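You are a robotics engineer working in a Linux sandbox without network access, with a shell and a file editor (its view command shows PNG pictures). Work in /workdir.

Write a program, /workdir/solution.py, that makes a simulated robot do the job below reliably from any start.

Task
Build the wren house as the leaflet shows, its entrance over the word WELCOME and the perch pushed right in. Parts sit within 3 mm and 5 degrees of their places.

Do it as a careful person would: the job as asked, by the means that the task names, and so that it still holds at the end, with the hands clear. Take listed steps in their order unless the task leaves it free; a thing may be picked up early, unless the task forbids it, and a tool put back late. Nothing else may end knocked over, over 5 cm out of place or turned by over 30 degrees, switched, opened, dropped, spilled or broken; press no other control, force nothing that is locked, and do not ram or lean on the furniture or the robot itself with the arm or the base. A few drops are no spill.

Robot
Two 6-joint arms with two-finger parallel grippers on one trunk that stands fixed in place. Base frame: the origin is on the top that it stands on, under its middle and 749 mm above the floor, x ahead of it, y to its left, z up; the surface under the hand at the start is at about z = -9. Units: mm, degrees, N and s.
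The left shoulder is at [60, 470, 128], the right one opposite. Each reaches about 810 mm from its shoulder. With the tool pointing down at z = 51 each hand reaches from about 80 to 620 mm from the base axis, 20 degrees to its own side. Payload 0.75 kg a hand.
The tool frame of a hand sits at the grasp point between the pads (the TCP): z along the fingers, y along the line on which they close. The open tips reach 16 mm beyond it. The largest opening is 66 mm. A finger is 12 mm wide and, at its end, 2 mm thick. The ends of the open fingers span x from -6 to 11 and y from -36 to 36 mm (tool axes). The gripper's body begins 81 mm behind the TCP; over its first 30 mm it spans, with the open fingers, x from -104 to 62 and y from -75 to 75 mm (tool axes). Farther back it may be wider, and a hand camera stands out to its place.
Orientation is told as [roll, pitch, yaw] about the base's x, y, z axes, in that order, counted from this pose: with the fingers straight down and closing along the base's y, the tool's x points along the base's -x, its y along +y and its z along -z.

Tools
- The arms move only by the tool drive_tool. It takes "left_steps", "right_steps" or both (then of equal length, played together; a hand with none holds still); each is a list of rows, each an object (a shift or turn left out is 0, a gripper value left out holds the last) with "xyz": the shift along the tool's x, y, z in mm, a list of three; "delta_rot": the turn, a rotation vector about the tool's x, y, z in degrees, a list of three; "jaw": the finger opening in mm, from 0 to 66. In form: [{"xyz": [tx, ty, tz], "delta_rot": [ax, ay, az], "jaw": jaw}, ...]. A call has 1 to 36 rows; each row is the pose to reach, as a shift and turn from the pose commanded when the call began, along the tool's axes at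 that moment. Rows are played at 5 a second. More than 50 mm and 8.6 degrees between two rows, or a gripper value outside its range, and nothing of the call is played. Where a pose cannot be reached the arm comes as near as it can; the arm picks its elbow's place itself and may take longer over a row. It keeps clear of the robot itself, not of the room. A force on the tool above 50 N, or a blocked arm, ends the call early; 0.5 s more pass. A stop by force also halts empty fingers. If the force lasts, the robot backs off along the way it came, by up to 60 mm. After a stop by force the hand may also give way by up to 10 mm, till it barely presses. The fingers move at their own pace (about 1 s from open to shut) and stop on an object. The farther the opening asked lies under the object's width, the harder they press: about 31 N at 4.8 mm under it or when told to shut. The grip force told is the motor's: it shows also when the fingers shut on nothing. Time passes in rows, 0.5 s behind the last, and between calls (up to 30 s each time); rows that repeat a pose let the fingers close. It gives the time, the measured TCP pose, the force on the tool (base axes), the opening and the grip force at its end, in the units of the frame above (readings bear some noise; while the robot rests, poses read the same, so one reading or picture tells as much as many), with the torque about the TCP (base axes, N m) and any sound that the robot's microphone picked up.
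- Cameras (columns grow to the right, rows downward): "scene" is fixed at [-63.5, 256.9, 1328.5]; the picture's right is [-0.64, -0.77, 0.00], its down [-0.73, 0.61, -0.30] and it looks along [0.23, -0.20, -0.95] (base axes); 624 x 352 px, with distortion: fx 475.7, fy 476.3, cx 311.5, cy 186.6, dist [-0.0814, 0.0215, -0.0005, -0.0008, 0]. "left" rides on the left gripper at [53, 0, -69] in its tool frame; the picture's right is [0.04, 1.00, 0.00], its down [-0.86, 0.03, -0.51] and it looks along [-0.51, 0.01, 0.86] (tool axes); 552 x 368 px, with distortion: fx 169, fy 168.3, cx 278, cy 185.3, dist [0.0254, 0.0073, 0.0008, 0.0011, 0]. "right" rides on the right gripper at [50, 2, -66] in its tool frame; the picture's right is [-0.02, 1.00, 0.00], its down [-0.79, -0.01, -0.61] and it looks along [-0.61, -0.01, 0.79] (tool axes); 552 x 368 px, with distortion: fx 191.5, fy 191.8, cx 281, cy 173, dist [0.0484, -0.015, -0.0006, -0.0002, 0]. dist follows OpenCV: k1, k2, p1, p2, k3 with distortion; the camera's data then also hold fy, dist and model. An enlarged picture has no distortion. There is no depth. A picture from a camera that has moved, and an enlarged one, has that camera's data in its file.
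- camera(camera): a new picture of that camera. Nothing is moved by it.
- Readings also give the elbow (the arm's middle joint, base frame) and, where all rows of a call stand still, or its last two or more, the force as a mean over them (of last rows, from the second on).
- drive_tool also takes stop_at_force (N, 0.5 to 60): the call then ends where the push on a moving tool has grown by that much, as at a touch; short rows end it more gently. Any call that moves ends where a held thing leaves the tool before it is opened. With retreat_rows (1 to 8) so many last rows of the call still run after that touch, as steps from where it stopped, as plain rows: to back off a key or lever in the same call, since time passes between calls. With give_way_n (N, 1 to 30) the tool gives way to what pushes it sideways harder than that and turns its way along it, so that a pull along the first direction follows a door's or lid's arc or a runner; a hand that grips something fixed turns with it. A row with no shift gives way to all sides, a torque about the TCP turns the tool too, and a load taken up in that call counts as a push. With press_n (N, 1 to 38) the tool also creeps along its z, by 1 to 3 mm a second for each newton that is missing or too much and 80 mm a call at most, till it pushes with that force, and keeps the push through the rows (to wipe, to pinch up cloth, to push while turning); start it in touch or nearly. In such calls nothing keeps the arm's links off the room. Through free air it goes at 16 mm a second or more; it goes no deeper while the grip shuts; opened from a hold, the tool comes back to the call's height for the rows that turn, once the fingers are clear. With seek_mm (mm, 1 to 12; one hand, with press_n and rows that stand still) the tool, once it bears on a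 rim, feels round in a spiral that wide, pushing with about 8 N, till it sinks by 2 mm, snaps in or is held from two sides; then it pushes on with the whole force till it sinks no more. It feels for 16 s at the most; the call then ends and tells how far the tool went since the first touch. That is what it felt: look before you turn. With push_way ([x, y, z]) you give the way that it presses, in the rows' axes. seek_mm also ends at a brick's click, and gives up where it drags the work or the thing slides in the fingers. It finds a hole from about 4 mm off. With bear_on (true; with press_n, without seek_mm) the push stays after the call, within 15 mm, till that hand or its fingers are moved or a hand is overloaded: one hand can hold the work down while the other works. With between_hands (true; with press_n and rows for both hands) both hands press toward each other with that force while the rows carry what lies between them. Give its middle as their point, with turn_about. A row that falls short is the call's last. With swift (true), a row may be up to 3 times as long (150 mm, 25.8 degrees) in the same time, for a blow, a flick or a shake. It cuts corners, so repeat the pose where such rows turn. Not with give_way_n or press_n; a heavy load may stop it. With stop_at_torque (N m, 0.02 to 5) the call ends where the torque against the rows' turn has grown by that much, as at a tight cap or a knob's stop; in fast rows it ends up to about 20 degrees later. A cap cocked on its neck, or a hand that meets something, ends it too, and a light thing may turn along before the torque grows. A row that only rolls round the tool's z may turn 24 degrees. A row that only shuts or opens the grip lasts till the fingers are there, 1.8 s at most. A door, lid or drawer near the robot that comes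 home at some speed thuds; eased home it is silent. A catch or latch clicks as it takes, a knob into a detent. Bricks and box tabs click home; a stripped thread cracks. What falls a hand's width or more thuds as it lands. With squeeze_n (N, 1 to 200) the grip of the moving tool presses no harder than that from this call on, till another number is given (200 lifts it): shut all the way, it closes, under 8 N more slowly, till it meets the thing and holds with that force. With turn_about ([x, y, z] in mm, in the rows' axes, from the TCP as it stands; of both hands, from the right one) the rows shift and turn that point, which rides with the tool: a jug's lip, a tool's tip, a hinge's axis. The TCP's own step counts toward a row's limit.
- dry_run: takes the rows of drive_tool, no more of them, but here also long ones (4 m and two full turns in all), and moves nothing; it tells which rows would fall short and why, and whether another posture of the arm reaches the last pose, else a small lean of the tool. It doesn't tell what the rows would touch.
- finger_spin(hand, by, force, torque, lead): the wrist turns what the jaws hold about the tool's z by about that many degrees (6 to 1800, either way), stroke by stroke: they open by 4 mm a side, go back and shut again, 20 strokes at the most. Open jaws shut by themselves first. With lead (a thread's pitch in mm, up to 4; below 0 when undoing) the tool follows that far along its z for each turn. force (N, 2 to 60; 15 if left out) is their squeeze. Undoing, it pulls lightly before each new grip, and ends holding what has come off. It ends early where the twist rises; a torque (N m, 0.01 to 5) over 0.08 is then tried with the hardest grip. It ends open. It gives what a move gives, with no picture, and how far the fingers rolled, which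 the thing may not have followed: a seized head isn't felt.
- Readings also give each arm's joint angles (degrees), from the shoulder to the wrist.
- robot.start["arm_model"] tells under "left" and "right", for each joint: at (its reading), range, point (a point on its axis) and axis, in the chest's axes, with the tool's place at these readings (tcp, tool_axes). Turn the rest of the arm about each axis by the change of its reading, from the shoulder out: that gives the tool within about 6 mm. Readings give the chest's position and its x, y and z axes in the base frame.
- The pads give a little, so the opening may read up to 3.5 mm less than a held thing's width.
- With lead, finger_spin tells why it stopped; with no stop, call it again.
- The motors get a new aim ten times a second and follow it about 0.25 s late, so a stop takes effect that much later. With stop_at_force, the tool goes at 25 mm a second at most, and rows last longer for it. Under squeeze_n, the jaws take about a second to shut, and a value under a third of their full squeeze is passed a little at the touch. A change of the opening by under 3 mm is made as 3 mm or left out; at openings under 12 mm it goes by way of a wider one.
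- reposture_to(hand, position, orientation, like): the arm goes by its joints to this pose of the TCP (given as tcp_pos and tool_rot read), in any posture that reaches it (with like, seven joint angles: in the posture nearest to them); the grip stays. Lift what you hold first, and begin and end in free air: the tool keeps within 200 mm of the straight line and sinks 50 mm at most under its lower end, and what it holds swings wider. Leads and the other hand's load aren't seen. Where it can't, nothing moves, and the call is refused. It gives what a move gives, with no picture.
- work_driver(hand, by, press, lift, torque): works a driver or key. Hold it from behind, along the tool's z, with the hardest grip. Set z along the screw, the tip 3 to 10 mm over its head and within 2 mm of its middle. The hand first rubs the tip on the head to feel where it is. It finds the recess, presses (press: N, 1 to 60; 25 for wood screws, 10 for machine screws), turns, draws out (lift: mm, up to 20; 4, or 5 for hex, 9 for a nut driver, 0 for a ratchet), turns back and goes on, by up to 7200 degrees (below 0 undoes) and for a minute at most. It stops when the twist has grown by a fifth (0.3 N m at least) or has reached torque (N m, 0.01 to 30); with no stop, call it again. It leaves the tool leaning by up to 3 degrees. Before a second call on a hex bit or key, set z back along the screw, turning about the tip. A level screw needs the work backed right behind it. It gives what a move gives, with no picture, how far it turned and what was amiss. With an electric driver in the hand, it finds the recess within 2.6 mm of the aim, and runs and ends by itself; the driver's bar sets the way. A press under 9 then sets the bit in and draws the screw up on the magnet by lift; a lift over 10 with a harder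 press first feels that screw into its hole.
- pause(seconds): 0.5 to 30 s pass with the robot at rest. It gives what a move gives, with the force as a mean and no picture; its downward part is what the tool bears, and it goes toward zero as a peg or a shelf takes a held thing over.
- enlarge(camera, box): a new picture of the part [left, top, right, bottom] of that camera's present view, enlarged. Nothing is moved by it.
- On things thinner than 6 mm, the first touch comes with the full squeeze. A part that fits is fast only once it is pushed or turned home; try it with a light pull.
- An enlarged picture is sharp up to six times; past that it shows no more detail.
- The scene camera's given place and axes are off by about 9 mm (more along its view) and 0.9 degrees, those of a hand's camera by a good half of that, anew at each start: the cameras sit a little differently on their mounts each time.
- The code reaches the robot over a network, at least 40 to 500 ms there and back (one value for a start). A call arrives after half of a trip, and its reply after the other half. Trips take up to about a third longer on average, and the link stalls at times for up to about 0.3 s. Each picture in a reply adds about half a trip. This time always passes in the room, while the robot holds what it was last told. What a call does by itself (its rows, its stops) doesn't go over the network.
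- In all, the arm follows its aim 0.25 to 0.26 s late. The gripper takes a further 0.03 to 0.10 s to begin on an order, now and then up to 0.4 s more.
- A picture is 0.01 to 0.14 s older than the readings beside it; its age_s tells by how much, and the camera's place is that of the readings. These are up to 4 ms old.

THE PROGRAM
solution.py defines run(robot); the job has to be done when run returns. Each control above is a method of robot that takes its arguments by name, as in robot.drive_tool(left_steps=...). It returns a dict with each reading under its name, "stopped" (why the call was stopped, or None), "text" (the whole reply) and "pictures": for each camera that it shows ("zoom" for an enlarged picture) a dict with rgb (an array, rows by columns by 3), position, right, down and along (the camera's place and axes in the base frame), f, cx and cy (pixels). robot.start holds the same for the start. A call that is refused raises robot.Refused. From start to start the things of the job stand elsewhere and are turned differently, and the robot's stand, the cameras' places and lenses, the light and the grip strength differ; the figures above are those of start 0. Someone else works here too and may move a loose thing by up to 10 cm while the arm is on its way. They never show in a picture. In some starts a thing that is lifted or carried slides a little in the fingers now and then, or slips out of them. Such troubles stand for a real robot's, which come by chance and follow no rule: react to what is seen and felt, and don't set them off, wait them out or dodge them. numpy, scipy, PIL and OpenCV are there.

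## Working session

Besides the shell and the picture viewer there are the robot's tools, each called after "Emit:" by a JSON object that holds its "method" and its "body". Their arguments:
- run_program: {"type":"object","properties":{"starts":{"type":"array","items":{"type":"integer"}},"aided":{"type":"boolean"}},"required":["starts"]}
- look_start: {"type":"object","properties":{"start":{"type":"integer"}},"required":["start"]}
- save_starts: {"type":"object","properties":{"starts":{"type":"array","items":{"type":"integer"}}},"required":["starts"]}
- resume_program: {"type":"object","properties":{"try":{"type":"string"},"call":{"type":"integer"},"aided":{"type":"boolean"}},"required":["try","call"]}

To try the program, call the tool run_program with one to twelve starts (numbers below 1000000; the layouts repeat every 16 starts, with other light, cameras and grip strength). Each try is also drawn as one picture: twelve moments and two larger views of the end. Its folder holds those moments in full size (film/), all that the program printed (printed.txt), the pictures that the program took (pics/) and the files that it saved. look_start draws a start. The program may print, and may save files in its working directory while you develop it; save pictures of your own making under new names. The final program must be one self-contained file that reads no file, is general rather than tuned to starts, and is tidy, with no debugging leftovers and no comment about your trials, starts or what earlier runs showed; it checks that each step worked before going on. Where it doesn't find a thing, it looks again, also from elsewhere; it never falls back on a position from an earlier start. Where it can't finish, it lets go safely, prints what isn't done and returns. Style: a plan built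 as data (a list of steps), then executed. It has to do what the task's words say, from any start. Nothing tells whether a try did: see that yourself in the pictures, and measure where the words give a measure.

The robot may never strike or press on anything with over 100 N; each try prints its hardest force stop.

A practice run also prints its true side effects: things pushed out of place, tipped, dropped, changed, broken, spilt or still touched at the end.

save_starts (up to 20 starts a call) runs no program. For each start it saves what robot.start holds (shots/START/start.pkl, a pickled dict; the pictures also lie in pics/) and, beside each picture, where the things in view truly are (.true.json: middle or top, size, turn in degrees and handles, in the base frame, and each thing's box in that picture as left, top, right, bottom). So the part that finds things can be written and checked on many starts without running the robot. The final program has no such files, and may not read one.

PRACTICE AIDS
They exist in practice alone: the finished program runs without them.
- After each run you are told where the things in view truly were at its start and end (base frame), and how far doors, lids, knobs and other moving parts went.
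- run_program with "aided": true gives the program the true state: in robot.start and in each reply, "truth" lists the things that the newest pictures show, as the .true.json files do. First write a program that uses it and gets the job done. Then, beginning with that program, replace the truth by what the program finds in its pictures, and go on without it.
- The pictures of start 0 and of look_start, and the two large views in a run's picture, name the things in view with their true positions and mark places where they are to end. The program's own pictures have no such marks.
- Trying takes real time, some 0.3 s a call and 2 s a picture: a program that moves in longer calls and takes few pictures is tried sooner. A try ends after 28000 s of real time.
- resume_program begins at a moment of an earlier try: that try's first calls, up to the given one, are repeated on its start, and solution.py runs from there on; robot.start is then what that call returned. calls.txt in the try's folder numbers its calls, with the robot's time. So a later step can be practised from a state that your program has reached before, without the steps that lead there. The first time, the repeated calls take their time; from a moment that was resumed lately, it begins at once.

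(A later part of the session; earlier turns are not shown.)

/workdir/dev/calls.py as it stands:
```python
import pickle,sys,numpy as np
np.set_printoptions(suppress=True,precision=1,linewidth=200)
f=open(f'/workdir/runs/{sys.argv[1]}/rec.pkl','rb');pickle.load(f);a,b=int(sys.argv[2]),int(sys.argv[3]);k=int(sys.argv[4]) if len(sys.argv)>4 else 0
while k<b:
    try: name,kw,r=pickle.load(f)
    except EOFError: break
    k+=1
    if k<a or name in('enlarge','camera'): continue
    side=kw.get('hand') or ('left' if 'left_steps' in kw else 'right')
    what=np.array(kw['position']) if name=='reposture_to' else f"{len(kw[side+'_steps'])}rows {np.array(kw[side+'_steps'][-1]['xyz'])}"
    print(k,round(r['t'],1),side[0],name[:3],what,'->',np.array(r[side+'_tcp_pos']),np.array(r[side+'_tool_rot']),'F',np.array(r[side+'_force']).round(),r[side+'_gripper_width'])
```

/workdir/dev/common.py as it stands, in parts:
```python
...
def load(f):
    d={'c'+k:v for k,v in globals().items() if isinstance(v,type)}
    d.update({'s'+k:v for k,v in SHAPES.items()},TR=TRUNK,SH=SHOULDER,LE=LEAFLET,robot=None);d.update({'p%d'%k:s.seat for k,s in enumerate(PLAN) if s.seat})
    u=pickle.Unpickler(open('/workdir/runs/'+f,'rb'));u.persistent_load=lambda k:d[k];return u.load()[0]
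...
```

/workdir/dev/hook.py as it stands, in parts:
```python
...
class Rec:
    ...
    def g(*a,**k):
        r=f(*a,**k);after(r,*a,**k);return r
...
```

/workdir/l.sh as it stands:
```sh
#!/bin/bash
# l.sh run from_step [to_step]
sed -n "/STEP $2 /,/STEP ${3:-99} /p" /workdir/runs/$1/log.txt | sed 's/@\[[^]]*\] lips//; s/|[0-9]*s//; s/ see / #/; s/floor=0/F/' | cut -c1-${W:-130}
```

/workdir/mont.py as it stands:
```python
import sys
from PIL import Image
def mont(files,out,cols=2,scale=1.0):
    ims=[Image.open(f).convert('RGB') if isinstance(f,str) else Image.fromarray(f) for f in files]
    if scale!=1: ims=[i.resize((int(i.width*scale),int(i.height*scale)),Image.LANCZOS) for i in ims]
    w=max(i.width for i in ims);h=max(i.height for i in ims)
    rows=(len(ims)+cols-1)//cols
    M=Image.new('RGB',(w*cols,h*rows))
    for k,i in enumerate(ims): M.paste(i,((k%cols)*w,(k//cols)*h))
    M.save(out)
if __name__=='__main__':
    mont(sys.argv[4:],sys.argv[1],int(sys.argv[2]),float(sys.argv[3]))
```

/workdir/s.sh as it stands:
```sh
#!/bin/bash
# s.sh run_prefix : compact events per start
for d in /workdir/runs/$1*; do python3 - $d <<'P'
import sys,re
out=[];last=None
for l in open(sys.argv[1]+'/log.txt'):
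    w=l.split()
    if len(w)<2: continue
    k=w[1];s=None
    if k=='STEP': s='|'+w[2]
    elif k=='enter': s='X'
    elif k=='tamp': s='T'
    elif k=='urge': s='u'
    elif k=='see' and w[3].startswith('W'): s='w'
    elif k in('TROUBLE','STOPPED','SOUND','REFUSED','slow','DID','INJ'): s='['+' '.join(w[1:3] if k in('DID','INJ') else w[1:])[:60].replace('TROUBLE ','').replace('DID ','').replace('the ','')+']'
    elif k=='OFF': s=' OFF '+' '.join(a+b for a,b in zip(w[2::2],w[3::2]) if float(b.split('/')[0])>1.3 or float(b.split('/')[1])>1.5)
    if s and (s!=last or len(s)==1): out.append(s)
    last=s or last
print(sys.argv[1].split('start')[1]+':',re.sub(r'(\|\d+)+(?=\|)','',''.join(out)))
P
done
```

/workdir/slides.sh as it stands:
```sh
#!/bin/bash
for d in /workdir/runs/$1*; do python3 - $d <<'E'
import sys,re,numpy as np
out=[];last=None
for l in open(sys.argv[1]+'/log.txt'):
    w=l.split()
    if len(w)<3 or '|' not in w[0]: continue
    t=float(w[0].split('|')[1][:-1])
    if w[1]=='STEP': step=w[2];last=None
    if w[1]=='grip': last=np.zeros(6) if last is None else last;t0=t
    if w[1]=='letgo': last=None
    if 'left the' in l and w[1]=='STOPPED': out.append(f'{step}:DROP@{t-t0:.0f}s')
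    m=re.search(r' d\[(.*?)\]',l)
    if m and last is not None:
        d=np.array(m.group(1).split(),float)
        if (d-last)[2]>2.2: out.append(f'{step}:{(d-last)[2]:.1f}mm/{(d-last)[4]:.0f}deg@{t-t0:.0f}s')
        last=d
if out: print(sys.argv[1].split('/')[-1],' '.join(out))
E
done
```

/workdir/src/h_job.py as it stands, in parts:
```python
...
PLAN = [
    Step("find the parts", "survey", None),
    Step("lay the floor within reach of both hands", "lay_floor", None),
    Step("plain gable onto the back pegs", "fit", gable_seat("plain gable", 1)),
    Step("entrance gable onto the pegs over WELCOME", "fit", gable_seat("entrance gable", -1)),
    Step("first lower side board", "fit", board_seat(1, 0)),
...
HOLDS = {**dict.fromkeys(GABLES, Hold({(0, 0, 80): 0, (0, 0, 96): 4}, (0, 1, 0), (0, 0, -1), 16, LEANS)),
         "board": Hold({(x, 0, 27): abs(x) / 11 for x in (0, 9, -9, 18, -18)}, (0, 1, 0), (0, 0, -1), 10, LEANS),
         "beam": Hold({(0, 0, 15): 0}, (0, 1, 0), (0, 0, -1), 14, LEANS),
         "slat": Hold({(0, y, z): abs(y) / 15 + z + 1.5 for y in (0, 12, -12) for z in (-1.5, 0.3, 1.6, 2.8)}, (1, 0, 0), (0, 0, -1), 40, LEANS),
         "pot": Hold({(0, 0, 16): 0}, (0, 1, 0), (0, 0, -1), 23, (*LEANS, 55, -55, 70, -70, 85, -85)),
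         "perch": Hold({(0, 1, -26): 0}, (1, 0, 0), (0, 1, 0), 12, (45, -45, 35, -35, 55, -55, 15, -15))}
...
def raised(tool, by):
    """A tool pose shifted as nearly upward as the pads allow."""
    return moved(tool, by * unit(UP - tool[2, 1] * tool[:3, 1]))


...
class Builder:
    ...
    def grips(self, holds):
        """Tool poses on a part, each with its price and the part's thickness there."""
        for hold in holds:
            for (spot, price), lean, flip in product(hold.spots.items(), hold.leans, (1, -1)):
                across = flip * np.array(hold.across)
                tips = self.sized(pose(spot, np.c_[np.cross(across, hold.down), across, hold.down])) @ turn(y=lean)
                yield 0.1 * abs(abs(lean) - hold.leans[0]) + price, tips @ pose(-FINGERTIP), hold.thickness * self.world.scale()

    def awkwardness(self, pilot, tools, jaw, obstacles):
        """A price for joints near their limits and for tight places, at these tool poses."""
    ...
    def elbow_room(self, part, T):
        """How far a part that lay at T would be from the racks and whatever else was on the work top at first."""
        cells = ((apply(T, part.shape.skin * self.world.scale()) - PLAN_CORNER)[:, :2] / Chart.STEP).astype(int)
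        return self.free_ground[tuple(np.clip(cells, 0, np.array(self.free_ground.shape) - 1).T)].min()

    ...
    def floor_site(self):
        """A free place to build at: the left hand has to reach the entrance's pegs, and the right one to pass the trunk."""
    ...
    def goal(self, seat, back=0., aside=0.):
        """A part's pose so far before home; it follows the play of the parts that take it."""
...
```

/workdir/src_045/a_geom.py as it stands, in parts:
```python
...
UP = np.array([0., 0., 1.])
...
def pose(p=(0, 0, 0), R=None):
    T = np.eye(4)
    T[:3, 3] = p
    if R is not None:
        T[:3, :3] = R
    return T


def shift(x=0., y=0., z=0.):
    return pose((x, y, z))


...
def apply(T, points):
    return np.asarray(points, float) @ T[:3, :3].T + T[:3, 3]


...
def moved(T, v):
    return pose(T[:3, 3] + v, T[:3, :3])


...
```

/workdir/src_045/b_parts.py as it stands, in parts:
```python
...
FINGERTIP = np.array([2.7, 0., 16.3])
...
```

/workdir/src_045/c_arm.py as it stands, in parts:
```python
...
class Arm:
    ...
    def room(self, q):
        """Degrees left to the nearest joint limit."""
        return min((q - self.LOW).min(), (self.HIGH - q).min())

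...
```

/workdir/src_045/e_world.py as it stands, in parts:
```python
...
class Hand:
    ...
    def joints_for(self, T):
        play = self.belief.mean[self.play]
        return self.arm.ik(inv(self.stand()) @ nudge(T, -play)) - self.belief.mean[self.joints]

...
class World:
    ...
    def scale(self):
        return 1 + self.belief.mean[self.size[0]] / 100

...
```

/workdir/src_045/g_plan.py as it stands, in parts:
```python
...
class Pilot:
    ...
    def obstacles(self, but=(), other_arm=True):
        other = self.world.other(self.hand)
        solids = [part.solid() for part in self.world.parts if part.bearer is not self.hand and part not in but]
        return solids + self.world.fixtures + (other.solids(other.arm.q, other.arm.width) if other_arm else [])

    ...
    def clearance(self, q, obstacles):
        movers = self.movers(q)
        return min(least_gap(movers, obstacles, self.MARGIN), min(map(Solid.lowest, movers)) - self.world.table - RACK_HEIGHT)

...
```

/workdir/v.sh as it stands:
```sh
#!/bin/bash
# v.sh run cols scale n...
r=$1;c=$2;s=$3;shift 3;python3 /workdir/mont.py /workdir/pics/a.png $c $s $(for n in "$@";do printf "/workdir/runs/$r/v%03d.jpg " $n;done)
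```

```bash
cd /workdir; ./s.sh 045 | cut -c1-420; ./slides.sh 045; W=170 ./l.sh 045_start210 3 | head -50
```

```text
173: |1w|2ww|5w|7w|10w|11wXXw|14w|15 OFF boa1.5/2.1 sla1.4/0.2
200: |3w|6uu|8uX|14www|15 OFF boa0.3/1.6 per1.5/0.4
201: |3w|13w[pot isn't where it was][refind]|14ww[set_down]www[STOPPED stopped in row 3 (right hand): force on tool][right arm stopped in row 3 (right hand): for][reckon]wT|15[slat doesn't show in its place]w[reckon]
202: |3w|5X|8uX|10ww|14w|15 OFF boa1.6/0.7
203: |8X|14ww|15 OFF sla1.4/0.2
204: |3w|5X|13u|14ww|15 OFF 
205: |1w[floor isn't where it was][left hand finds no place to look from][refind]w|11X|12ww|14www|15 OFF per1.4/0.4
206: |3w|8X|14w|15 OFF sla1.5/0.4 per1.4/0.3
207: |1w|3w|7w|12w|14w|15 OFF boa1.5/1.3 sla1.4/0.1
208: |3wwuXuX|5Xu|7X|8wX|13w|14wwwww|15 OFF 
209: |1w|3w|4X|5XwT|10w|11X|12XXXXXwX|14w|15 OFF 
210: |1w[floor isn't where it was][right hand finds no place to look from][refind]|3ww[a place is out of left hand's reach]|4[left hand finds no free way]
045_start173 2:25.8mm/2deg@2s 6:3.0mm/-4deg@2s 8:2.9mm/0deg@17s 11:3.7mm/0deg@11s 14:2.7mm/-1deg@102s
045_start200 9:4.2mm/-1deg@17s
045_start201 14:2.9mm/-3deg@25s
045_start202 8:2.7mm/-2deg@74s
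045_start203 8:2.4mm/1deg@31s
045_start206 2:6.4mm/-0deg@16s 7:2.7mm/-4deg@3s 9:3.8mm/1deg@14s 11:7.3mm/0deg@14s
174 STEP 3 entrance gable onto the pegs over WELCOME real 570 cpu 68
174 grasp left 5.8 jaw 36 tip [ 0.   0.  81.1] z [ 0.3  0.  -0.9] q [-78.  45.  46.  21.  84.  97.]
179 #19 entra=0.89 @[344.9 232. -0.9 96.5]
182 #20 entra=0.90 @[344.9 232. -0.9 96.5]
185 #21 entra=0.88 @[345. 232. -1. 96.5]
187 grip 15.2
189 #22 entra=0.86 lips [126.4 273.4 34.2] [58.9 333.9 34.4] ang [0.1 -0.1 96.2] d[0.4 0.2 -0. -0.3 0. 0.3]
192 #23 WWF.77 @[253.4 -28.3 8.8 -0. ]
196 #24 F.74 entra=0.88  [-0.6 0.6 33.5] [-0.6 1. 33.5] ang [0.7 0. 0.3] d[0.2 0.1 0.2 -0.2 0. 0.3]
199 #25 F.73 entra=0.86  [0.5 1.7 23.1] [0.5 1.9 23. ] ang [0.6 0. 0.2] d[0.2 0.1 0.1 -0.2 0. 0.3]
219 #26 WF.69 entra=0.90  [-2.1 -7.9 25.1] [-2.1 -7.9 25.2] ang [-4.4 -0.1 -0. ] d[1.2 0.8 -1.2 -4.1 -0. -0.7]
231 #27 F.71 entra=0.87  [0.3 0.6 16.9] [0.3 0.5 16.6] ang [0.5 0.2 -0.1] d[1.3 0.8 -1.2 -4. -0.1 -0.7]
235 TROUBLE a place is out of the left hand's reach
236 grip 13.9
244 #28 F.74 @[253.1 -27.8 9. -0.1]
248 #29 F.76 entra=0.86  [-0.4 2.8 31.7] [-0.4 2.8 31.6] ang [1.1 0.2 -0.1] d[1.5 0.8 -1.4 -4.1 -0.1 -0.7]
251 #30 F.71 entra=0.87  [-0.8 1.1 21.8] [-0.8 0.9 21.6] ang [0.6 0.2 -0.2] d[1.5 0.8 -1.5 -4.1 -0.1 -0.6]
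269 #31 F.70 entra=0.86  [0.9 0.4 17.7] [0.9 0.5 17.6] ang [0.4 0.1 0.1] d[1.5 0.8 -1.5 -4. -0.1 -0.6]
273 #32 F.70 entra=0.87  [-0.1 0.3 18. ] [-0.1 0.4 17.9] ang [0.4 0.1 0.1] d[1.5 0.8 -1.4 -4. -0.1 -0.6]
276 #33 F.67 entra=0.88  [0.1 0.5 8.2] [0.1 0.7 8.1] ang [0.6 0.1 0.2] d[1.5 0.8 -1.4 -4. -0.1 -0.6]
279 #34 F.70 entra=0.88  [-0.1 0.6 0.1] [-0.1 0.7 0.2] ang [0.2 -0.1 0. ] d[1.5 0.8 -1.5 -4. -0. -0.5]
284 #35 F.82 entra=0.86  [-0.2 0.7 0.1] [-0.2 0.7 0.2] ang [0.1 -0. 0. ] d[-0.2 0.7 0.1 0.1 -0. 0. ]
284 letgo
284 STEP 4 first lower side board real 928 cpu 92
284 grasp left 6.8 jaw 30 tip [-9.1  0.  27.4] z [-0.2  0.  -1. ] q [ -61.   37.   69.   -4.   65. -153.]
284 TROUBLE the left hand finds no free way
284 TROUBLE the left hand finds no free way
286 grasp left 6.8 jaw 30 tip [ 9.1 -0.  27.4] z [ 0.2 -0.  -1. ] q [-64.  52.  42.   6.  95.  22.]
286 TROUBLE the left hand finds no free way
286 TROUBLE the left hand finds no free way
288 grasp left 6.8 jaw 30 tip [-9.1  0.  27.4] z [-0.2  0.  -1. ] q [ -61.   37.   69.   -4.   65. -153.]
288 TROUBLE the left hand finds no free way
288 TROUBLE the left hand finds no free way
290 grasp left 6.8 jaw 30 tip [-9.1  0.  27.4] z [-0.2  0.  -1. ] q [ -61.   37.   69.   -4.   65. -153.]
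290 TROUBLE the left hand finds no free way
290 TROUBLE the left hand finds no free way
292 grasp left 6.8 jaw 30 tip [ 9.1 -0.  27.4] z [ 0.2 -0.  -1. ] q [-64.  52.  42.   6.  95.  22.]
292 TROUBLE the left hand finds no free way
292 TROUBLE the left hand finds no free way
294 grasp left 7.7 jaw 30 tip [18.3  0.  27.4] z [ 0.  0. -1.] q [ -62.   39.   65.    2.   76. -156.]
294 TROUBLE the left hand finds no free way
294 TROUBLE the left hand finds no free way
296 grasp left 7.7 jaw 30 tip [-18.3   0.   27.4] z [ 0.  0. -1.] q [-64.  48.  47.   2.  84.  22.]
296 TROUBLE the left hand finds no free way
296 TROUBLE the left hand finds no free way
298 grasp left 7.7 jaw 30 tip [18.3  0.  27.4] z [ 0.  0. -1.] q [ -62.   39.   65.    2.   76. -156.]
298 TROUBLE the left hand finds no free way
298 TROUBLE the left hand finds no free way
300 grasp left 7.7 jaw 30 tip [18.3  0.  27.4] z [ 0.  0. -1.] q [ -62.   39.   65.    2.   76. -156.]
300 TROUBLE the left hand finds no free way
```

```bash
cd /workdir/dev && cat > t43.py <<'P'
from common import *
b=load('045_start210/state4.pkl');w=b.world;p=b.left
print('scale',w.scale(),'q',p.arm.q,'joint corr',w.belief.mean[p.hand.joints],'width',p.arm.width)
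print('site',b.floor_site()[:3,3], 'tool',p.hand.pose()[:3].round(2))
obs=p.obstacles();T=p.hand.pose()
for up in range(0,80,10):
    q=p.hand.joints_for(moved(T,UP*up));print(up,q,p.arm.room(q),p.clearance(q,obs))
for y in range(-40,50,10): print(y,[round(b.elbow_room(b.floor,shift(x,y))) for x in range(215,340,10)])
P
python3 t43.py; python3 calls.py 045_start210 196 236 | cut -c1-150; cd ..; W=170 ./l.sh 045_start210 1 2
```

```text
scale 1.0143606167047527 q [-78.37  52.29  25.46  22.52 101.05 102.39] joint corr [ 0.14 -0.27 -0.05 -1.46  0.48  4.14] width 33.9
site [255.   -30.     9.13] tool [[  0.94   0.01   0.34 244.16]
 [ -0.01  -1.     0.07 -69.33]
 [  0.34  -0.07  -0.94 142.56]]
0 [-78.37  52.29  25.46  22.52 101.05 102.39] 1.4608249546547967 7.145467155146482
10 [-78.37  54.87  18.44  22.91 105.18 104.04] -5.557373392196052 7.2494936824032745
20 [-78.38  57.54  11.28  23.44 109.36 105.78] -12.720940743075802 6.851917236056442
30 [-78.38  56.67  11.28  23.56 110.17 106.12] -12.720940743075802 14.0
40 [-78.39  55.81  11.28  23.69 110.97 106.47] -12.720940743075802 14.0
50 [-78.39  54.96  11.28  23.82 111.76 106.81] -12.720940743075802 14.0
60 [-78.4   54.12  11.28  23.95 112.53 107.15] -12.720940743075802 14.0
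70 [-78.4   53.29  11.28  24.09 113.3  107.49] -12.720940743075802 14.0
-40 [30, 30, 30, 26, 20, 16, 15, 15, 12, 12, 11, 10, 10]
-30 [20, 20, 20, 20, 20, 20, 20, 21, 22, 22, 21, 20, 20]
-20 [10, 10, 10, 10, 10, 10, 10, 12, 12, 14, 15, 15, 18]
-10 [-2, -2, -2, -2, -2, -2, -2, 2, 2, 5, 5, 5, 8]
0 [-11, -11, -11, -11, -11, -11, -11, -10, -9, -8, -8, -5, -5]
10 [-20, -20, -20, -20, -20, -20, -20, -20, -18, -18, -18, -15, -15]
20 [-29, -29, -29, -29, -29, -29, -29, -29, -28, -28, -27, -25, -24]
30 [-38, -38, -38, -38, -38, -38, -38, -38, -38, -38, -37, -35, -34]
40 [-48, -48, -48, -48, -48, -48, -48, -48, -48, -48, -47, -45, -44]
197 347.9 l dri 4rows [-3.5 -1.  11.1] -> [249.7 -71.7 127.9] [   0.9   21.6 -175.8] F [  5. -22.   1.] 15.2
200 350.7 l rep [256.8 -71.4 163.2] -> [256.2 -70.1 143.1] [   1.4   21.7 -175.4] F [-2.  9. -7.] 15.2
201 352.0 l rep [250.2 -73.7 146.2] -> [250.7 -73.  127.2] [   1.5   21.6 -175.4] F [  5. -21.   2.] 15.2
202 353.1 l rep [255.3 -70.6 159.5] -> [253.8 -69.8 134.6] [   0.8   21.6 -175.6] F [-1.  3. -7.] 15.2
203 354.4 l rep [248.7 -72.9 142.5] -> [249.5 -72.1 119. ] [   1.    21.6 -175.5] F [  7. -28.   2.] 15.2
204 355.6 l rep [255.2 -71.5 164. ] -> [254.6 -70.3 143.3] [   1.4   21.7 -175.4] F [-2. 11. -7.] 15.2
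205 356.8 l rep [248.6 -73.8 147. ] -> [249.1 -73.  128.3] [   1.4   21.6 -175.4] F [  5. -23.   2.] 15.2
206 358.0 l rep [255.4 -70.8 159.2] -> [254.3 -69.9 135.5] [   1.    21.6 -175.5] F [-1.  5. -6.] 15.2
207 359.2 l rep [248.8 -73.2 142.2] -> [249.3 -71.9 119.2] [   1.    21.6 -175.5] F [  5. -26.   2.] 15.2
208 360.4 l rep [255.4 -71.9 163.5] -> [254.7 -70.9 145.9] [   1.6   21.7 -175.3] F [-3. 13. -7.] 15.2
209 361.6 l rep [248.8 -74.2 146.5] -> [249.4 -73.6 129.8] [   1.7   21.7 -175.3] F [  4. -18.   3.] 15.2
210 362.7 l rep [255.1 -70.2 157.1] -> [254.  -69.2 129.5] [   0.6   21.6 -175.7] F [ 1. -3. -7.] 15.2
211 363.9 l rep [248.5 -72.5 140.1] -> [250.9 -70.5 118.7] [   1.2   21.6 -175.3] F [  7. -26.   4.] 14.1
212 365.1 l rep [253.6 -72.4 161.9] -> [252.1 -71.7 149.1] [   2.2   21.8 -175.2] F [-4. 19. -6.] 14.1
213 366.3 l rep [247.  -74.7 144.9] -> [247.1 -73.7 132.5] [   2.1   21.7 -175.1] F [  2. -13.   4.] 14.1
214 367.4 l rep [255.5 -70.  152.9] -> [255.4 -70.6 131.9] [   1.6   21.7 -175.3] F [  5. -20.   1.] 14.1
215 368.7 l rep [248.9 -72.3 135.9] -> [251.4 -70.5 118.1] [   1.4   21.7 -175.3] F [  5. -24.   6.] 13.9
216 369.9 l rep [253.2 -71.9 158.3] -> [251.8 -70.8 143. ] [   1.9   21.8 -175.3] F [-2. 16. -5.] 13.9
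217 371.1 l rep [246.6 -74.2 141.3] -> [246.9 -73.3 129. ] [   2.1   21.7 -175.1] F [  3. -13.   3.] 13.9
220 374.5 l rep [255.5 -71.1 151.9] -> [253.7 -70.3 142.1] [  -1.8   21.7 -176.6] F [-4. 23. -6.] 13.9
221 375.8 l rep [248.9 -73.4 134.9] -> [248.8 -72.4 120. ] [  -2.3   21.7 -176.8] F [  3. -17.   3.] 13.9
222 377.0 l rep [256.  -70.2 153.9] -> [254.3 -69.4 143.4] [  -1.9   21.8 -176.6] F [-5. 23. -6.] 13.9
223 378.2 l rep [249.4 -72.5 136.9] -> [249.  -72.4 123.8] [  -2.3   21.8 -176.7] F [  2. -14.   3.] 13.9
224 379.5 l rep [256.1 -69.6 152.5] -> [254.5 -68.6 136.6] [  -2.5   21.7 -176.8] F [-4. 16. -6.] 13.9
225 380.7 l rep [249.5 -71.9 135.5] -> [249.2 -71.1 117.5] [  -2.9   21.8 -176.8] F [  4. -23.   4.] 13.9
226 381.9 l rep [256.2 -71.  157. ] -> [254.4 -69.6 146. ] [  -2.    21.8 -176.6] F [-4. 23. -6.] 13.9
227 383.2 l rep [249.6 -73.3 140. ] -> [249.7 -72.2 120.2] [  -3.1   21.8 -176.9] F [  5. -24.   3.] 13.9
228 384.4 l rep [255.8 -71.4 158.3] -> [253.6 -70.9 147.7] [  -2.    21.8 -176.6] F [-4. 22. -6.] 13.9
229 385.7 l rep [249.2 -73.7 141.3] -> [249.5 -72.7 120.4] [  -3.2   21.8 -177. ] F [  5. -25.   3.] 13.9
232 388.6 l rep [255.6 -71.9 159.4] -> [254.1 -71.2 148.7] [  -1.9   21.8 -176.6] F [-4. 20. -5.] 13.9
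233 389.9 l rep [249.  -74.2 142.4] -> [249.6 -73.3 119.2] [  -3.4   21.8 -177. ] F [  6. -27.   1.] 13.9
234 391.2 l rep [255.3 -71.7 161.4] -> [253.8 -71.4 151.2] [  -1.9   21.8 -176.5] F [-5. 20. -6.] 13.9
235 392.4 l rep [248.7 -73.9 144.4] -> [248.9 -73.  118.7] [  -3.7   21.8 -177.1] F [  7. -32.   1.] 13.9
236 394.1 l dri 4rows [0. 0. 0.] -> [248.6 -73.3 119.5] [  -3.6   21.8 -177.1] F [  7. -30.   2.] 13.9
78 STEP 1 lay the floor within reach of both hands real 311 cpu 55
84 #1 WWF.20 @[397.6 -17. 9.5 -84.2]
84 TROUBLE the floor isn't where it was
96 TROUBLE the right hand finds no place to look from
96 TROUBLE the right hand finds no place to look from
96 DID refind [  0.1   1.   -0.  293.3  -1.    0.1  -0.  -28.1  -0.    0.    1.    9.5]
106 #2 F.92 @[293.5 -27.8 9.4 -84. ]
109 #3 F.90 @[293.2 -27.7 9.4 -84. ]
111 #4 F.87 @[293.3 -27.7 9.5 -84.1]
113 grip 5.3
116 #5 F.77 @[290.6 -30.7 43.7 -84.2]
122 #6 F.71 @[254. -30.9 41.8 -0.3]
128 #7 F.85 @[254. -31.3 8.3 -0.2]
128 STEP 2 plain gable onto the back pegs real 459 cpu 62
```

```bash
cd /workdir/dev && cat > t43.py <<'P'
from common import *
b=load('045_start210/state3.pkl');w=b.world;p=b.left;seat=PLAN[3].seat
part=[x for x in w.parts if x.kind==seat.kind][0]
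house=p.obstacles([part],other_arm=False)
for cost,grip,th in sorted(b.grips([HOLDS[seat.kind]]),key=lambda g:g[0]):
    tools=[b.goal(seat,back)@grip for back in (1,9,39)]
    a=b.awkwardness(p,tools,th+5,house)
    r=b.awkwardness(p,[raised(part.pose()@grip,up) for up in (0,25,60)],th+20,house)
    if a<100: print('%.1f'%cost,apply(grip,FINGERTIP).round(),grip[:3,2].round(2),grip[1,1].round(),'seat %.1f stance %.1f rest %.1f'%(a,10+10*tools[0][2,2],r),p.hand.joints_for(tools[2]).round(),p.hand.joints_for(part.pose()@grip).round())
P
python3 t43.py; cd ..; for d in runs/04[125]*; do echo -n "${d: -3} "; sed -n '/STEP 3 /,/STEP 4 /p' $d/log.txt | grep -m1 grasp | cut -d' ' -f3- | tr -s ' ' | tr '\n' ' '; sed -n '/STEP 3 /,/STEP 4 /p' $d/log.txt | grep -m1 -o 'floor=[0-9.]* @[^]]*'; done
```

```text
1.0 [ 0.  0. 81.] [ 0.17  0.   -0.98] -1.0 seat 6.5 stance 0.2 rest 0.0 [-75.  52.  24.  12. 101. 104.] [-44.  13.  99.   8.  75.  33.]
2.0 [ 0.  0. 81.] [ 0.34  0.   -0.94] -1.0 seat 2.2 stance 0.6 rest 0.0 [-78.  46.  37.  21.  92. 100.] [-47.  19.  93.  13.  84.  29.]
2.0 [ 0.  0. 81.] [ 0.34  0.   -0.94] 1.0 seat 2.7 stance 0.6 rest 0.0 [-78.  46.  36.  21.  93. -79.] [ -47.   18.   94.   13.   84. -150.]
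3.0 [ 0.  0. 81.] [ 0.5   0.   -0.87] -1.0 seat 1.0 stance 1.3 rest 0.0 [-82.  43.  46.  31.  86.  94.] [-50.  25.  87.  18.  94.  27.]
3.0 [ 0.  0. 81.] [ 0.5   0.   -0.87] 1.0 seat 1.1 stance 1.3 rest 0.0 [-81.  43.  45.  31.  87. -85.] [ -49.   24.   88.   18.   94. -153.]
4.0 [ 0.  0. 81.] [ 0.64  0.   -0.77] -1.0 seat 0.6 stance 2.3 rest 1.7 [-85.  42.  52.  42.  83.  88.] [-52.  31.  81.  22. 103.  26.]
4.0 [ 0.  0. 81.] [ 0.64  0.   -0.77] 1.0 seat 0.6 stance 2.3 rest 1.7 [-84.  42.  51.  42.  83. -91.] [ -51.   30.   81.   22.  103. -154.]
6.0 [ 0.  0. 97.] [ 0.34  0.   -0.94] -1.0 seat 4.0 stance 0.6 rest 0.0 [-78.  47.  32.  21.  96. 101.] [-47.  18.  91.  13.  87.  30.]
6.0 [ 0.  0. 97.] [ 0.34  0.   -0.94] 1.0 seat 4.6 stance 0.6 rest 0.0 [-78.  48.  30.  21.  97. -78.] [ -47.   17.   92.   13.   87. -150.]
7.0 [ 0.  0. 97.] [ 0.5   0.   -0.87] -1.0 seat 1.3 stance 1.3 rest 0.2 [-82.  43.  42.  31.  89.  96.] [-50.  24.  85.  18.  96.  28.]
7.0 [ 0.  0. 97.] [ 0.5   0.   -0.87] 1.0 seat 1.3 stance 1.3 rest 0.2 [-81.  44.  41.  31.  90. -83.] [ -49.   23.   86.   18.   96. -152.]
8.0 [ 0.  0. 97.] [ 0.64  0.   -0.77] -1.0 seat 0.8 stance 2.3 rest 2.3 [-85.  42.  49.  42.  85.  90.] [-52.  30.  79.  22. 105.  27.]
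8.0 [ 0.  0. 97.] [ 0.64  0.   -0.77] 1.0 seat 0.8 stance 2.3 rest 2.3 [-84.  42.  48.  42.  86. -89.] [ -51.   29.   80.   22.  105. -153.]
145 left 2.7 jaw 36 tip [ 0. 0. 81.2] z [ 0. 0. -1.] q [-70. 42. 48. 1. 90. 108.] floor=0.85 @[256. 2.8 15.4 -0.8
147 left 1.6 jaw 37 tip [ 0. 0. 83.7] z [ 0. 0. -1.] q [-69. 37. 58. -2. 83. 112.] floor=0.71 @[254.9 19.7 3.4 0. 
148 left 2.1 jaw 35 tip [ 0. 0. 74.9] z [ 0. 0. -1.] q [-69. 41. 52. -1. 86. 110.] floor=0.74 @[254.4 1.7 7.8 0.1
149 left 2.7 jaw 35 tip [ 0. 0. 75.8] z [ 0. 0. -1.] q [-70. 44. 47. 1. 88. 112.] floor=0.75 @[255.4 -5.3 5.4 -0.4
151 left 8.3 jaw 37 tip [ 0. 0. 86.2] z [ 0.3 0. -0.9] q [-77. 44. 46. 20. 87. 99.] floor=0.76 @[254.6 -23.7 15.1 -0.5
152 left 2.2 jaw 35 tip [ 0. 0. 76.1] z [ 0. 0. -1.] q [-71. 42. 51. 3. 86. 106.] floor=0.87 @[256.2 2.7 7.3 0.1
154 left 1.1 jaw 36 tip [ 0. 0. 80.2] z [ 0. 0. -1.] q [-67. 32. 64. -2. 83. 112.] floor=0.72 @[255.8 37.7 16.2 -0.1
156 left 2.3 jaw 35 tip [ 0. 0. 77.] z [ 0. 0. -1.] q [-68. 41. 49. -2. 91. 111.] floor=0.76 @[256.7 0.3 10.4 -0. 
158 left 3.2 jaw 37 tip [ 0. 0. 85.4] z [ 0.2 0. -1. ] q [-72. 39. 53. 7. 85. 109.] floor=0.87 @[254.6 1.5 10.6 0.3
160 left 3.5 jaw 36 tip [ 0. 0. 80.5] z [ 0.2 0. -1. ] q [-72. 42. 50. 6. 86. 105.] floor=0.75 @[253.9 -15.4 7.9 -0. 
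162 left 6.5 jaw 36 tip [ 0. 0. 81.1] z [ 0.5 0. -0.9] q [-81. 44. 51. 32. 81. 91.] floor=0.81 @[255.3 -30.8 12.3 -0.1
166 left 3.0 jaw 36 tip [ 0. 0. 80.3] z [ 0. 0. -1.] q [-69. 42. 47. 2. 93. 112.] floor=0.78 @[254.2 1.6 13.8 0.4
169 left 1.9 jaw 37 tip [ 0. 0. 86.3] z [ 0. 0. -1.] q [-69. 37. 56. 2. 86. 109.] floor=0.75 @[254.8 21.4 9.9 -0. 
171 left 2.5 jaw 36 tip [ 0. 0. 80.2] z [ 0. 0. -1.] q [-69. 42. 49. 1. 90. 104.] floor=0.90 @[255.4 1.4 12.5 0.2
173 left 1.4 jaw 37 tip [ 0. 0. 83.2] z [ 0. 0. -1.] q [-69. 34. 61. 2. 85. 112.] floor=0.79 @[253.7 32.4 14.4 0.1
175 left 2.3 jaw 36 tip [ 0. 0. 79.4] z [ 0. 0. -1.] q [-69. 41. 50. -2. 88. 113.] floor=0.72 @[254.4 1.1 13.6 -0.2
177 left 3.1 jaw 36 tip [ 0. 0. 81.3] z [ 0.2 0. -1. ] q [-74. 39. 54. 10. 84. 104.] floor=0.82 @[254.2 -0.2 15.6 -0.2
178 left 6.1 jaw 36 tip [ 0. 0. 81.2] z [ 0.3 0. -0.9] q [-78. 45. 46. 21. 84. 97.] floor=0.77 @[255.6 -28.6 10.8 -0. 
179 left 1.8 jaw 37 tip [ 0. 0. 83.6] z [ 0. 0. -1.] q [-69. 38. 56. -2. 84. 113.] floor=0.78 @[257.8 16.7 8. -1.2
181 left 2.4 jaw 35 tip [ 0. 0. 75.7] z [ 0. 0. -1.] q [-70. 43. 48. 1. 88. 112.] floor=0.79 @[254.7 -3.8 7.5 0.2
183 left 7.1 jaw 37 tip [ 0. 0. 86.3] z [ 0.3 0. -0.9] q [-77. 43. 49. 20. 86. 98.] floor=0.76 @[254.7 -19.6 10.4 -0.3
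184 left 2.2 jaw 35 tip [ 0. 0. 76.2] z [ 0. 0. -1.] q [-71. 42. 50. 3. 86. 107.] floor=0.78 @[255.6 2.8 7.9 0. 
188 left 2.3 jaw 35 tip [ 0. 0. 77.] z [ 0. 0. -1.] q [-68. 41. 50. -2. 91. 110.] floor=0.75 @[253.8 1.1 11.9 0.1
190 left 2.3 jaw 37 tip [ 0. 0. 85.5] z [ 0. 0. -1.] q [-68. 40. 51. -3. 89. 114.] floor=0.81 @[255. 9.9 7.4 0. 
173 left 1.4 jaw 37 tip [ 0. 0. 83.2] z [ 0. 0. -1.] q [-69. 34. 61. 2. 85. 112.] floor=0.81 @[253.9 32.5 14.5 -0.2
200 left 2.3 jaw 35 tip [ 0. 0. 76.1] z [ 0. 0. -1.] q [-71. 43. 49. 3. 87. 106.] floor=0.77 @[257.4 1.4 8.5 -0.2
201 left 2.0 jaw 37 tip [ 0. 0. 86.4] z [ 0. 0. -1.] q [-69. 38. 54. 2. 86. 109.] floor=0.70 @[253.8 17.5 7.7 -0. 
202 left 1.2 jaw 36 tip [ 0. 0. 80.] z [ 0. 0. -1.] q [-67. 32. 64. -2. 84. 111.] floor=0.77 @[255.3 36.4 15.6 -0.1
203 left 2.6 jaw 36 tip [ 0. 0. 80.1] z [ 0. 0. -1.] q [-70. 42. 48. 1. 90. 104.] floor=0.78 @[254.1 1. 13.7 -0.3
204 left 2.3 jaw 35 tip [ 0. 0. 77.] z [ 0. 0. -1.] q [-68. 41. 49. -2. 91. 110.] floor=0.77 @[253.7 -0. 15.1 -0. 
205 left 1.3 jaw 37 tip [ 0. 0. 83.1] z [ 0. 0. -1.] q [-69. 34. 62. 1. 85. 113.] floor=0.82 @[254.7 37. 20.4 -0.2
206 left 2.8 jaw 37 tip [ 0. 0. 85.5] z [ 0. 0. -1.] q [-68. 41. 48. -3. 90. 114.] floor=0.74 @[254.8 6.6 8.9 0.3
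207 left 2.2 jaw 36 tip [ 0. 0. 79.4] z [ 0. 0. -1.] q [-69. 40. 51. -3. 87. 113.] floor=0.74 @[254.6 2. 14.5 -0.2
208 left 3.3 jaw 36 tip [ 0. 0. 80.5] z [ 0.2 0. -1. ] q [-72. 41. 51. 6. 86. 105.] floor=0.73 @[252.5 -11.1 6.3 -0.3
209 left 3.0 jaw 36 tip [ 0. 0. 81.4] z [ 0. 0. -1.] q [-70. 42. 47. 1. 91. 108.] floor=0.76 @[256.4 1.1 9.3 -0.3
210 left 5.8 jaw 36 tip [ 0. 0. 81.1] z [ 0.3 0. -0.9] q [-78. 45. 46. 21. 84. 97.] floor=0.77 @[253.4 -28.3 8.8 -0. 
```

```bash
cd /workdir && W=150 ./l.sh 045_start201 14 | grep -v " lean l" | head -90
```

```text
793 STEP 14 perch, pushed right in real 2291 cpu 204
793 grasp right 24.0 jaw 33 tip [ -0.   -1.1 -28.1] z [-0.  -0.8  0.6] q [  68.   64.  115. -164.  132. -134.]
793 grasp right 4.0 jaw 33 tip [ -0.   -1.1 -28.1] z [-0.  -0.8 -0.6] q [  70.  102.   12. -157.  144.   35.]
797 #162 perch=0.77 @[187.9 -344.3 3.7 75.2]
800 #163 WWperch=0.68 @[188. -344.4 3.6 75.2]
803 #164 perch=0.78 @[188.1 -344.6 3.7 75.3]
805 grip 11.9
807 #165 perch=0.86 lips [-50.2 2. 331.6] ang [-0.7 104.7 0.1] d[0.7 0.2 0.3 0.3 0.6 -0.4]
807 grasp right 28.9 jaw 33 tip [  0.    1.1 -28.1] z [0.  0.8 0.6] q [ 44.  21. 107.  57.  57. 113.]
807 grasp right 73.9 jaw 33 tip [  0.    1.1 -28.1] z [0.  1.  0.3] q [ 75.  12. 114. -38.  36.  11.]
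807 grasp right 7.7 jaw 33 tip [  0.    1.1 -28.1] z [0.  1.  0.3] q [ 75.  12. 114. -38.  36.  11.]
814 #166 perch=0.89 lips [195.7 23.5 327.2] ang [1. -149.6 0.4] d[0.5 0.3 0.6 0.2 -0. -0.3]
823 #167 WWperch=0.70 @[459.8 -329.1 -5.6 149.9]
823 DID set_down 
823 grasp right 7.7 jaw 33 tip [  0.    1.1 -28.1] z [0.  1.  0.3] q [ 75.  12. 114. -38.  36.  12.]
827 #168 Wperch=0.83 @[460.1 -328.9 -4.6 150. ]
830 #169 perch=0.85 @[460.3 -328.3 -4.2 150. ]
837 #170 perch=0.84 @[460.6 -328.1 -4. 149.9]
839 grip 11.8
841 #171 WWperch=0.65 lips [199.1 10.4 323.9] ang [-38.8 -145.5 8.1] d[0.3 0.3 0.5 0. -0.6 0. ]
844 #172 F.84 @[252.9 19.4 7.3 0.2]
848 #173 F.78 perch=0.77  [-0.1 1.1 39.6] ang [0.2 0.2 0. ] d[0.4 0.2 0.3 0. -0.4 0.1]
851 #174 F.73 perch=0.75  [-0.7 -0.3 25.9] ang [0.2 -0. 0.1] d[0.4 0.2 0.2 0. -0.4 0.1]
859 #175 F.74 perch=0.75  [-0.6 -0.3 25.8] ang [0.2 -0.4 0.2] d[0.4 0.2 0.2 0. -0.5 0. ]
865 #176 F.72 perch=0.77  [0.4 -0.6 20.4] ang [0.3 -0.4 0.1] d[0.4 0.2 0.2 0. -0.4 0. ]
873 #177 F.74 perch=0.73  [-0. -0.8 19.3] ang [0.3 -0.4 0.1] d[0.4 0.2 0.2 0. -0.4 0. ]
881 #178 F.73 perch=0.76  [-0.5 -0. 19.9] ang [0.3 -0.4 0.1] d[0.5 0.2 0.2 0. -0.4 0. ]
887 #179 F.72 perch=0.74  [-0.2 -0.4 20.2] ang [0.3 -0.4 0.1] d[0.5 0.2 0.2 0. -0.4 0. ]
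892 #180 F.76 perch=0.74  [0.6 0.1 15.4] ang [0.8 0. 0.1] d[0.4 0.2 0.1 0. -1.3 0.2]
894  lean r 4 off [-0.1 -0.3 -0.4 -0.3 -0.  -0.1] trim [ 0.  0. -0.  0.  0. -0.] F [ -2. -14.   2.]
895 #181 F.87 perch=0.74  [0.4 -0.1 15.9] ang [0.9 -0.1 0.1] d[0.4 0.2 0.1 0.1 -1.3 0.2]
897  lean r 7 off [-0.2  0.4 -0.1 -0.4 -0.  -0. ] trim [-0. -0.  0. -0. -0. -0.] F [-0. -8.  3.]
898 #182 F.91 perch=0.72  [0.2 -0.2 15.9] ang [0.7 -0.2 0.1] d[0.5 0.2 0. 0. -1.3 0.1]
900  lean r 9 off [-0.2 -0.1 -0.1 -0.5 -0.  -0. ] trim [-0.  -0.   0.1 -0.1 -0.1  0.1] F [ -2. -15.   0.]
901 #183 F.89 perch=0.76  [0.2 -0.2 15.8] ang [0.8 -0.1 0.1] d[0.4 0.2 0.2 0.1 -1.3 0.3]
903  lean r 12 off [-0.6  0.  -0.1 -0.4 -0.   0.1] trim [-0.1 -0.   0.1 -0.2 -0.3  0.1] F [ -2. -18.   2.]
904 #184 F.90 perch=0.73  [-0. -0.7 15.8] ang [0.6 -0.2 0.1] d[0.5 0.2 0.1 0.1 -1.1 0.2]
906  lean r 14 off [-0.4  0.8 -0.3 -0.2  0.  -0.1] trim [-0.1  0.   0.2 -0.3 -0.4  0.3] F [ -3. -23.   0.]
907 #185 F.92 perch=0.76  [0. -0.3 14.6] ang [1. -0.1 0.1] d[0.6 0.2 0.1 0.1 -1.4 0.2]
909  lean r 14 off [-0.1  0.4 -0.1 -0.5 -0.1  0.2] trim [-0.1  0.   0.2 -0.4 -0.5  0.3] F [ -2. -23.  -0.]
910 #186 F.91 perch=0.79  [0. -0.3 13.4] ang [1.2 -0.8 -0. ] d[0.4 0.2 0.5 0. -1.9 0. ]
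912  lean r 14 off [-0.2  0.1 -0.7 -0.3 -0.  -0.2] trim [-0.2  0.   0.3 -0.4 -0.6  0.4] F [ -2. -22.   1.]
913 #187 F.91 perch=0.75  [-0.1 -0.7 13.1] ang [1.8 -0.5 0.1] d[0.7 0.2 0. 0.1 -2.3 0.2]
915  lean r 16 off [-0.4  1.2 -0.3 -0.1 -0.2 -0.1] trim [-0.2 -0.   0.3 -0.5 -0.7  0.4] F [ -1. -24.   0.]
916 #188 F.91 perch=0.77  [-0.3 -0.9 11.8] ang [1.5 -0.3 -0.1] d[0.9 0.2 -0.1 0.1 -1.8 0.2]
918  lean r 16 off [-1.1  3.4  1.4  0.1 -0.2  0.3] trim [-0.2  0.   0.3 -0.4 -0.7  0.2] F [ -2. -24.  -0.]
919 #189 F.85 perch=0.77  [-0.2 -0.6 8.2] ang [-0.1 0.1 -0. ] d[1.6 0.2 0.4 0. 0.2 0. ]
921  lean r 16 off [-0.3  3.   0.2  0.1 -0.2  0.4] trim [-0.3  0.2  0.2 -0.3 -0.6  0.2] F [ -2. -23.   1.]
922 #190 F.84 perch=0.81  [-0. -0.4 4.8] ang [1.4 -0.4 -0.1] d[1.8 0.2 0.6 0.1 -1.4 0.3]
924  lean r 16 off [-0.6  1.7 -0.2 -0.1 -0.2 -0.4] trim [-0.2  0.3  0.  -0.3 -0.4  0.3] F [ -2. -26.   2.]
925 #191 WWF.73 perch=0.85  [0. -0.5 2.6] ang [1.7 0.3 -0.1] d[2. 0.2 0.3 0.1 -1.8 0.3]
927  lean r 16 off [-0.   0.6 -0.2  0.1  0.1 -0.8] trim [-0.3  0.3  0.  -0.1 -0.4 -0. ] F [ -4. -28.   1.]
928 #192 F.75 perch=0.80  [-0. -0.8 2.5] ang [1.9 0.7 0.1] d[2.2 0.2 0.1 0. -2. 0.2]
930  lean r 19 off [ 0.6  0.3  0.1 -0.2  0.  -0.6] trim [-0.3  0.3  0.1 -0.1 -0.5 -0.3] F [ -2. -27.   4.]
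931 #193 F.78 perch=0.80  [0.1 -0.6 2.1] ang [1.6 0.6 0.1] d[2.3 0.2 0.1 0. -2.1 0.1]
933  lean r 22 off [ 0.6  0.7  0.2  0.   0.1 -0.7] trim [-0.3  0.2  0.2 -0.2 -0.7 -0.4] F [ -4. -35.   2.]
934 #194 F.82 perch=0.77  [0.1 -0.8 1.9] ang [1.7 1. 0.1] d[3.1 0.2 0.1 0.1 -1.9 0.2]
936  lean r 24 off [ 0.8  1.1  0.8  0.2  0.1 -0.6] trim [-0.3  0.2  0.2 -0.2 -0.8 -0.6] F [ -2. -34.   3.]
937 #195 F.85 perch=0.79  [0.1 -0.9 2. ] ang [0.7 1.5 0.1] d[4.8 0.2 -0.8 0. -0.5 0.1]
939  lean r 27 off [ 2.1  1.9  2.4  0.4 -0.1 -0.9] trim [-0.2  0.3  0.3 -0.3 -0.8 -0.8] F [ -2. -35.   5.]
940 #196 F.71 perch=0.80  [-0.1 -1.7 1.9] ang [-0.4 1.6 -0.1] d[6.7 0.2 -1.4 -0.2 0.6 -0.7]
942  lean r 29 off [ 2.9  1.   3.3  0.6  0.1 -1.5] trim [-0.2  0.4  0.3 -0.2 -0.8 -1.1] F [ -4. -44.   8.]
943 #197 F.70 perch=0.75  [-0.9 -2.5 2.5] ang [-1.2 2.8 0.1] d[7.8 0.1 -2.3 -0.2 1.8 -0.8]
945  lean r 29 off [ 2.9  1.5  4.8  0.9  0.1 -1.7] trim [-0.1  0.5  0.4 -0.1 -0.9 -1.6] F [ -4. -45.   9.]
946 #198 F.68 perch=0.72  [-2.5 -3.9 3.7] ang [-2.1 3.6 0.2] d[8.8 0.1 -3.6 -0.3 3.1 -0.9]
948 STOPPED stopped in row 3 (right hand): the force on the tool passed its limit at 50 N (the readings are from after the stop); the commanded pose i
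948 TROUBLE the right arm stopped in row 3 (right hand): the force on the tool passed its limit at 50 N (the readings are from after the stop); the co
949 grip 12.0
962 #199 F.83 perch=0.86  [0.4 -0.2 4.4] ang [0.7 0.1 0. ] d[0.3 0.2 -0.7 0.7 0.1 0. ]
962 DID reckon 
974 grip 0.0
977 #200 F.74 perch=0.95  [0.9 0.1 2.2] ang [1.8 2. 0. ] d[0.2 0.4 0.1 1.8 2. -0. ]
983 #201 F.76 perch=0.93  [0.8 0.4 1. ] ang [1.7 2.2 -0. ] d[0.1 0.5 0.2 1.7 2.2 -0. ]
990  lean r 4 off [ 0.5  0.6 -0.8 -0.1  0.2 -0.1] trim [ 0.  0.  0. -0.  0.  0.] F [ -7. -10.   2.]
991 #202 WF.82 perch=0.81  [0.5 0.1 0.7] ang [1.3 2.5 0. ] d[-0.1 0.3 0.5 1.3 2.5 -0. ]
993  lean r 6 off [ 0.2  1.2 -0.8 -0.  -0.1 -0.1] trim [-0.1 -0.  -0.1 -0.1  0.   0. ] F [ -8. -13.   1.]
994 #203 F.87 perch=0.86  [0.3 0.1 0.6] ang [1.3 1.7 -0. ] d[0. 0.3 0.4 1.3 1.7 -0. ]
1004 #204 F.78 perch=0.82  [0.3 0. 1.5] ang [0.3 0.5 -0. ] d[0.1 0.1 -0.7 0.3 0.5 0. ]
1010 #205 F.70 perch=0.78  [0.2 -0.6 0.4] ang [2.5 1.8 -0. ] d[-0.4 0.3 0.3 2.5 1.8 0. ]
1010 tamp
1010 STEP 15 look the house over real 3196 cpu 241
1018 #206 F.70 @[261.3 28.4 7.9 1.5]
1024 #207 F.86 @[261. 28.1 7.9 1.4]
1024 TROUBLE the slat doesn't show in its place
1030 #208 WF.84 slat=0.89 @[261.5 28.5 7.9 1.4] @[186.1 42.6 102.4 -6.9]
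1030 DID reckon 
1034 Traceback (most recent call last):
  File "solution.py", line 2335, in run
    try: e=b.carry_out(step)
           ~~~~~~~~~~~^^^^^^
```

```bash
cd /workdir && W=150 ./l.sh 045_start201 14 | grep " lean l" | sed -n '7,20p'; ./v.sh 045_start201 2 0.55 180 189 191 198 199 200 208
```

```text
911  lean l 14 off [-0.5 -0.7  1.1 -0.2 -0.1 -0.2] trim [ 0.4  0.1  0.   0.1 -0.3  0.1] F [ 0. 12. -1.]
914  lean l 16 off [ 0.2 -0.8  1.1 -0.3 -0.5 -0.1] trim [ 0.4  0.1  0.1  0.1 -0.3  0.1] F [ 3. 12. -0.]
917  lean l 16 off [-1.3 -0.3  0.3 -0.1  0.2 -0.2] trim [ 0.5  0.1  0.1  0.3 -0.4 -0.2] F [-3. 13. -0.]
920  lean l 16 off [-1.3 -0.3  0.3 -0.1  0.2 -0.1] trim [ 0.5  0.1  0.1  0.2 -0.5 -0.1] F [-1. 16.  2.]
923  lean l 16 off [-1.2 -0.3  0.3 -0.1  0.2 -0.1] trim [ 0.5  0.1  0.   0.2 -0.5 -0. ] F [-0. 16.  1.]
926  lean l 16 off [-0.1 -0.5  0.6 -0.1 -0.2 -0. ] trim [ 0.5  0.2  0.   0.1 -0.5  0. ] F [-4. 17. -0.]
929  lean l 19 off [ 0.3  0.9 -0.8  0.3  0.2  0.2] trim [ 0.6  0.2  0.   0.2 -0.5 -0. ] F [-4. 17. -1.]
932  lean l 22 off [ 2.4  0.8 -0.5  0.2 -0.4  0.3] trim [ 0.6  0.2  0.   0.1 -0.4  0.1] F [-3. 25.  2.]
935  lean l 24 off [ 1.8  0.9 -0.4  0.2  0.   0.3] trim [ 0.5  0.2  0.   0.1 -0.3 -0. ] F [-1. 24. -0.]
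938  lean l 27 off [ 1.4  0.9 -0.6  0.2  0.3  0.4] trim [ 0.4  0.2  0.   0.1 -0.2  0. ] F [-0. 25. -2.]
941  lean l 29 off [ 2.3  0.6  0.2 -0.  -0.2  0.3] trim [ 0.4  0.2  0.1  0.1 -0.2  0.2] F [ 2. 30.  2.]
944  lean l 29 off [ 2.7  1.1  0.1  0.1 -0.   0.4] trim [ 0.3  0.2  0.1  0.1 -0.1  0.1] F [-1. 31.  1.]
947  lean l 29 off [ 3.1  2.  -0.2  0.2 -0.1  0.4] trim [ 0.1  0.2  0.1  0.1 -0.1  0.2] F [-1. 34.  2.]
989  lean l 4 off [-2.3 -1.1  0.1 -0.   0.  -0.3] trim [0. 0. 0. 0. 0. 0.] F [-1.  3. -1.]
```

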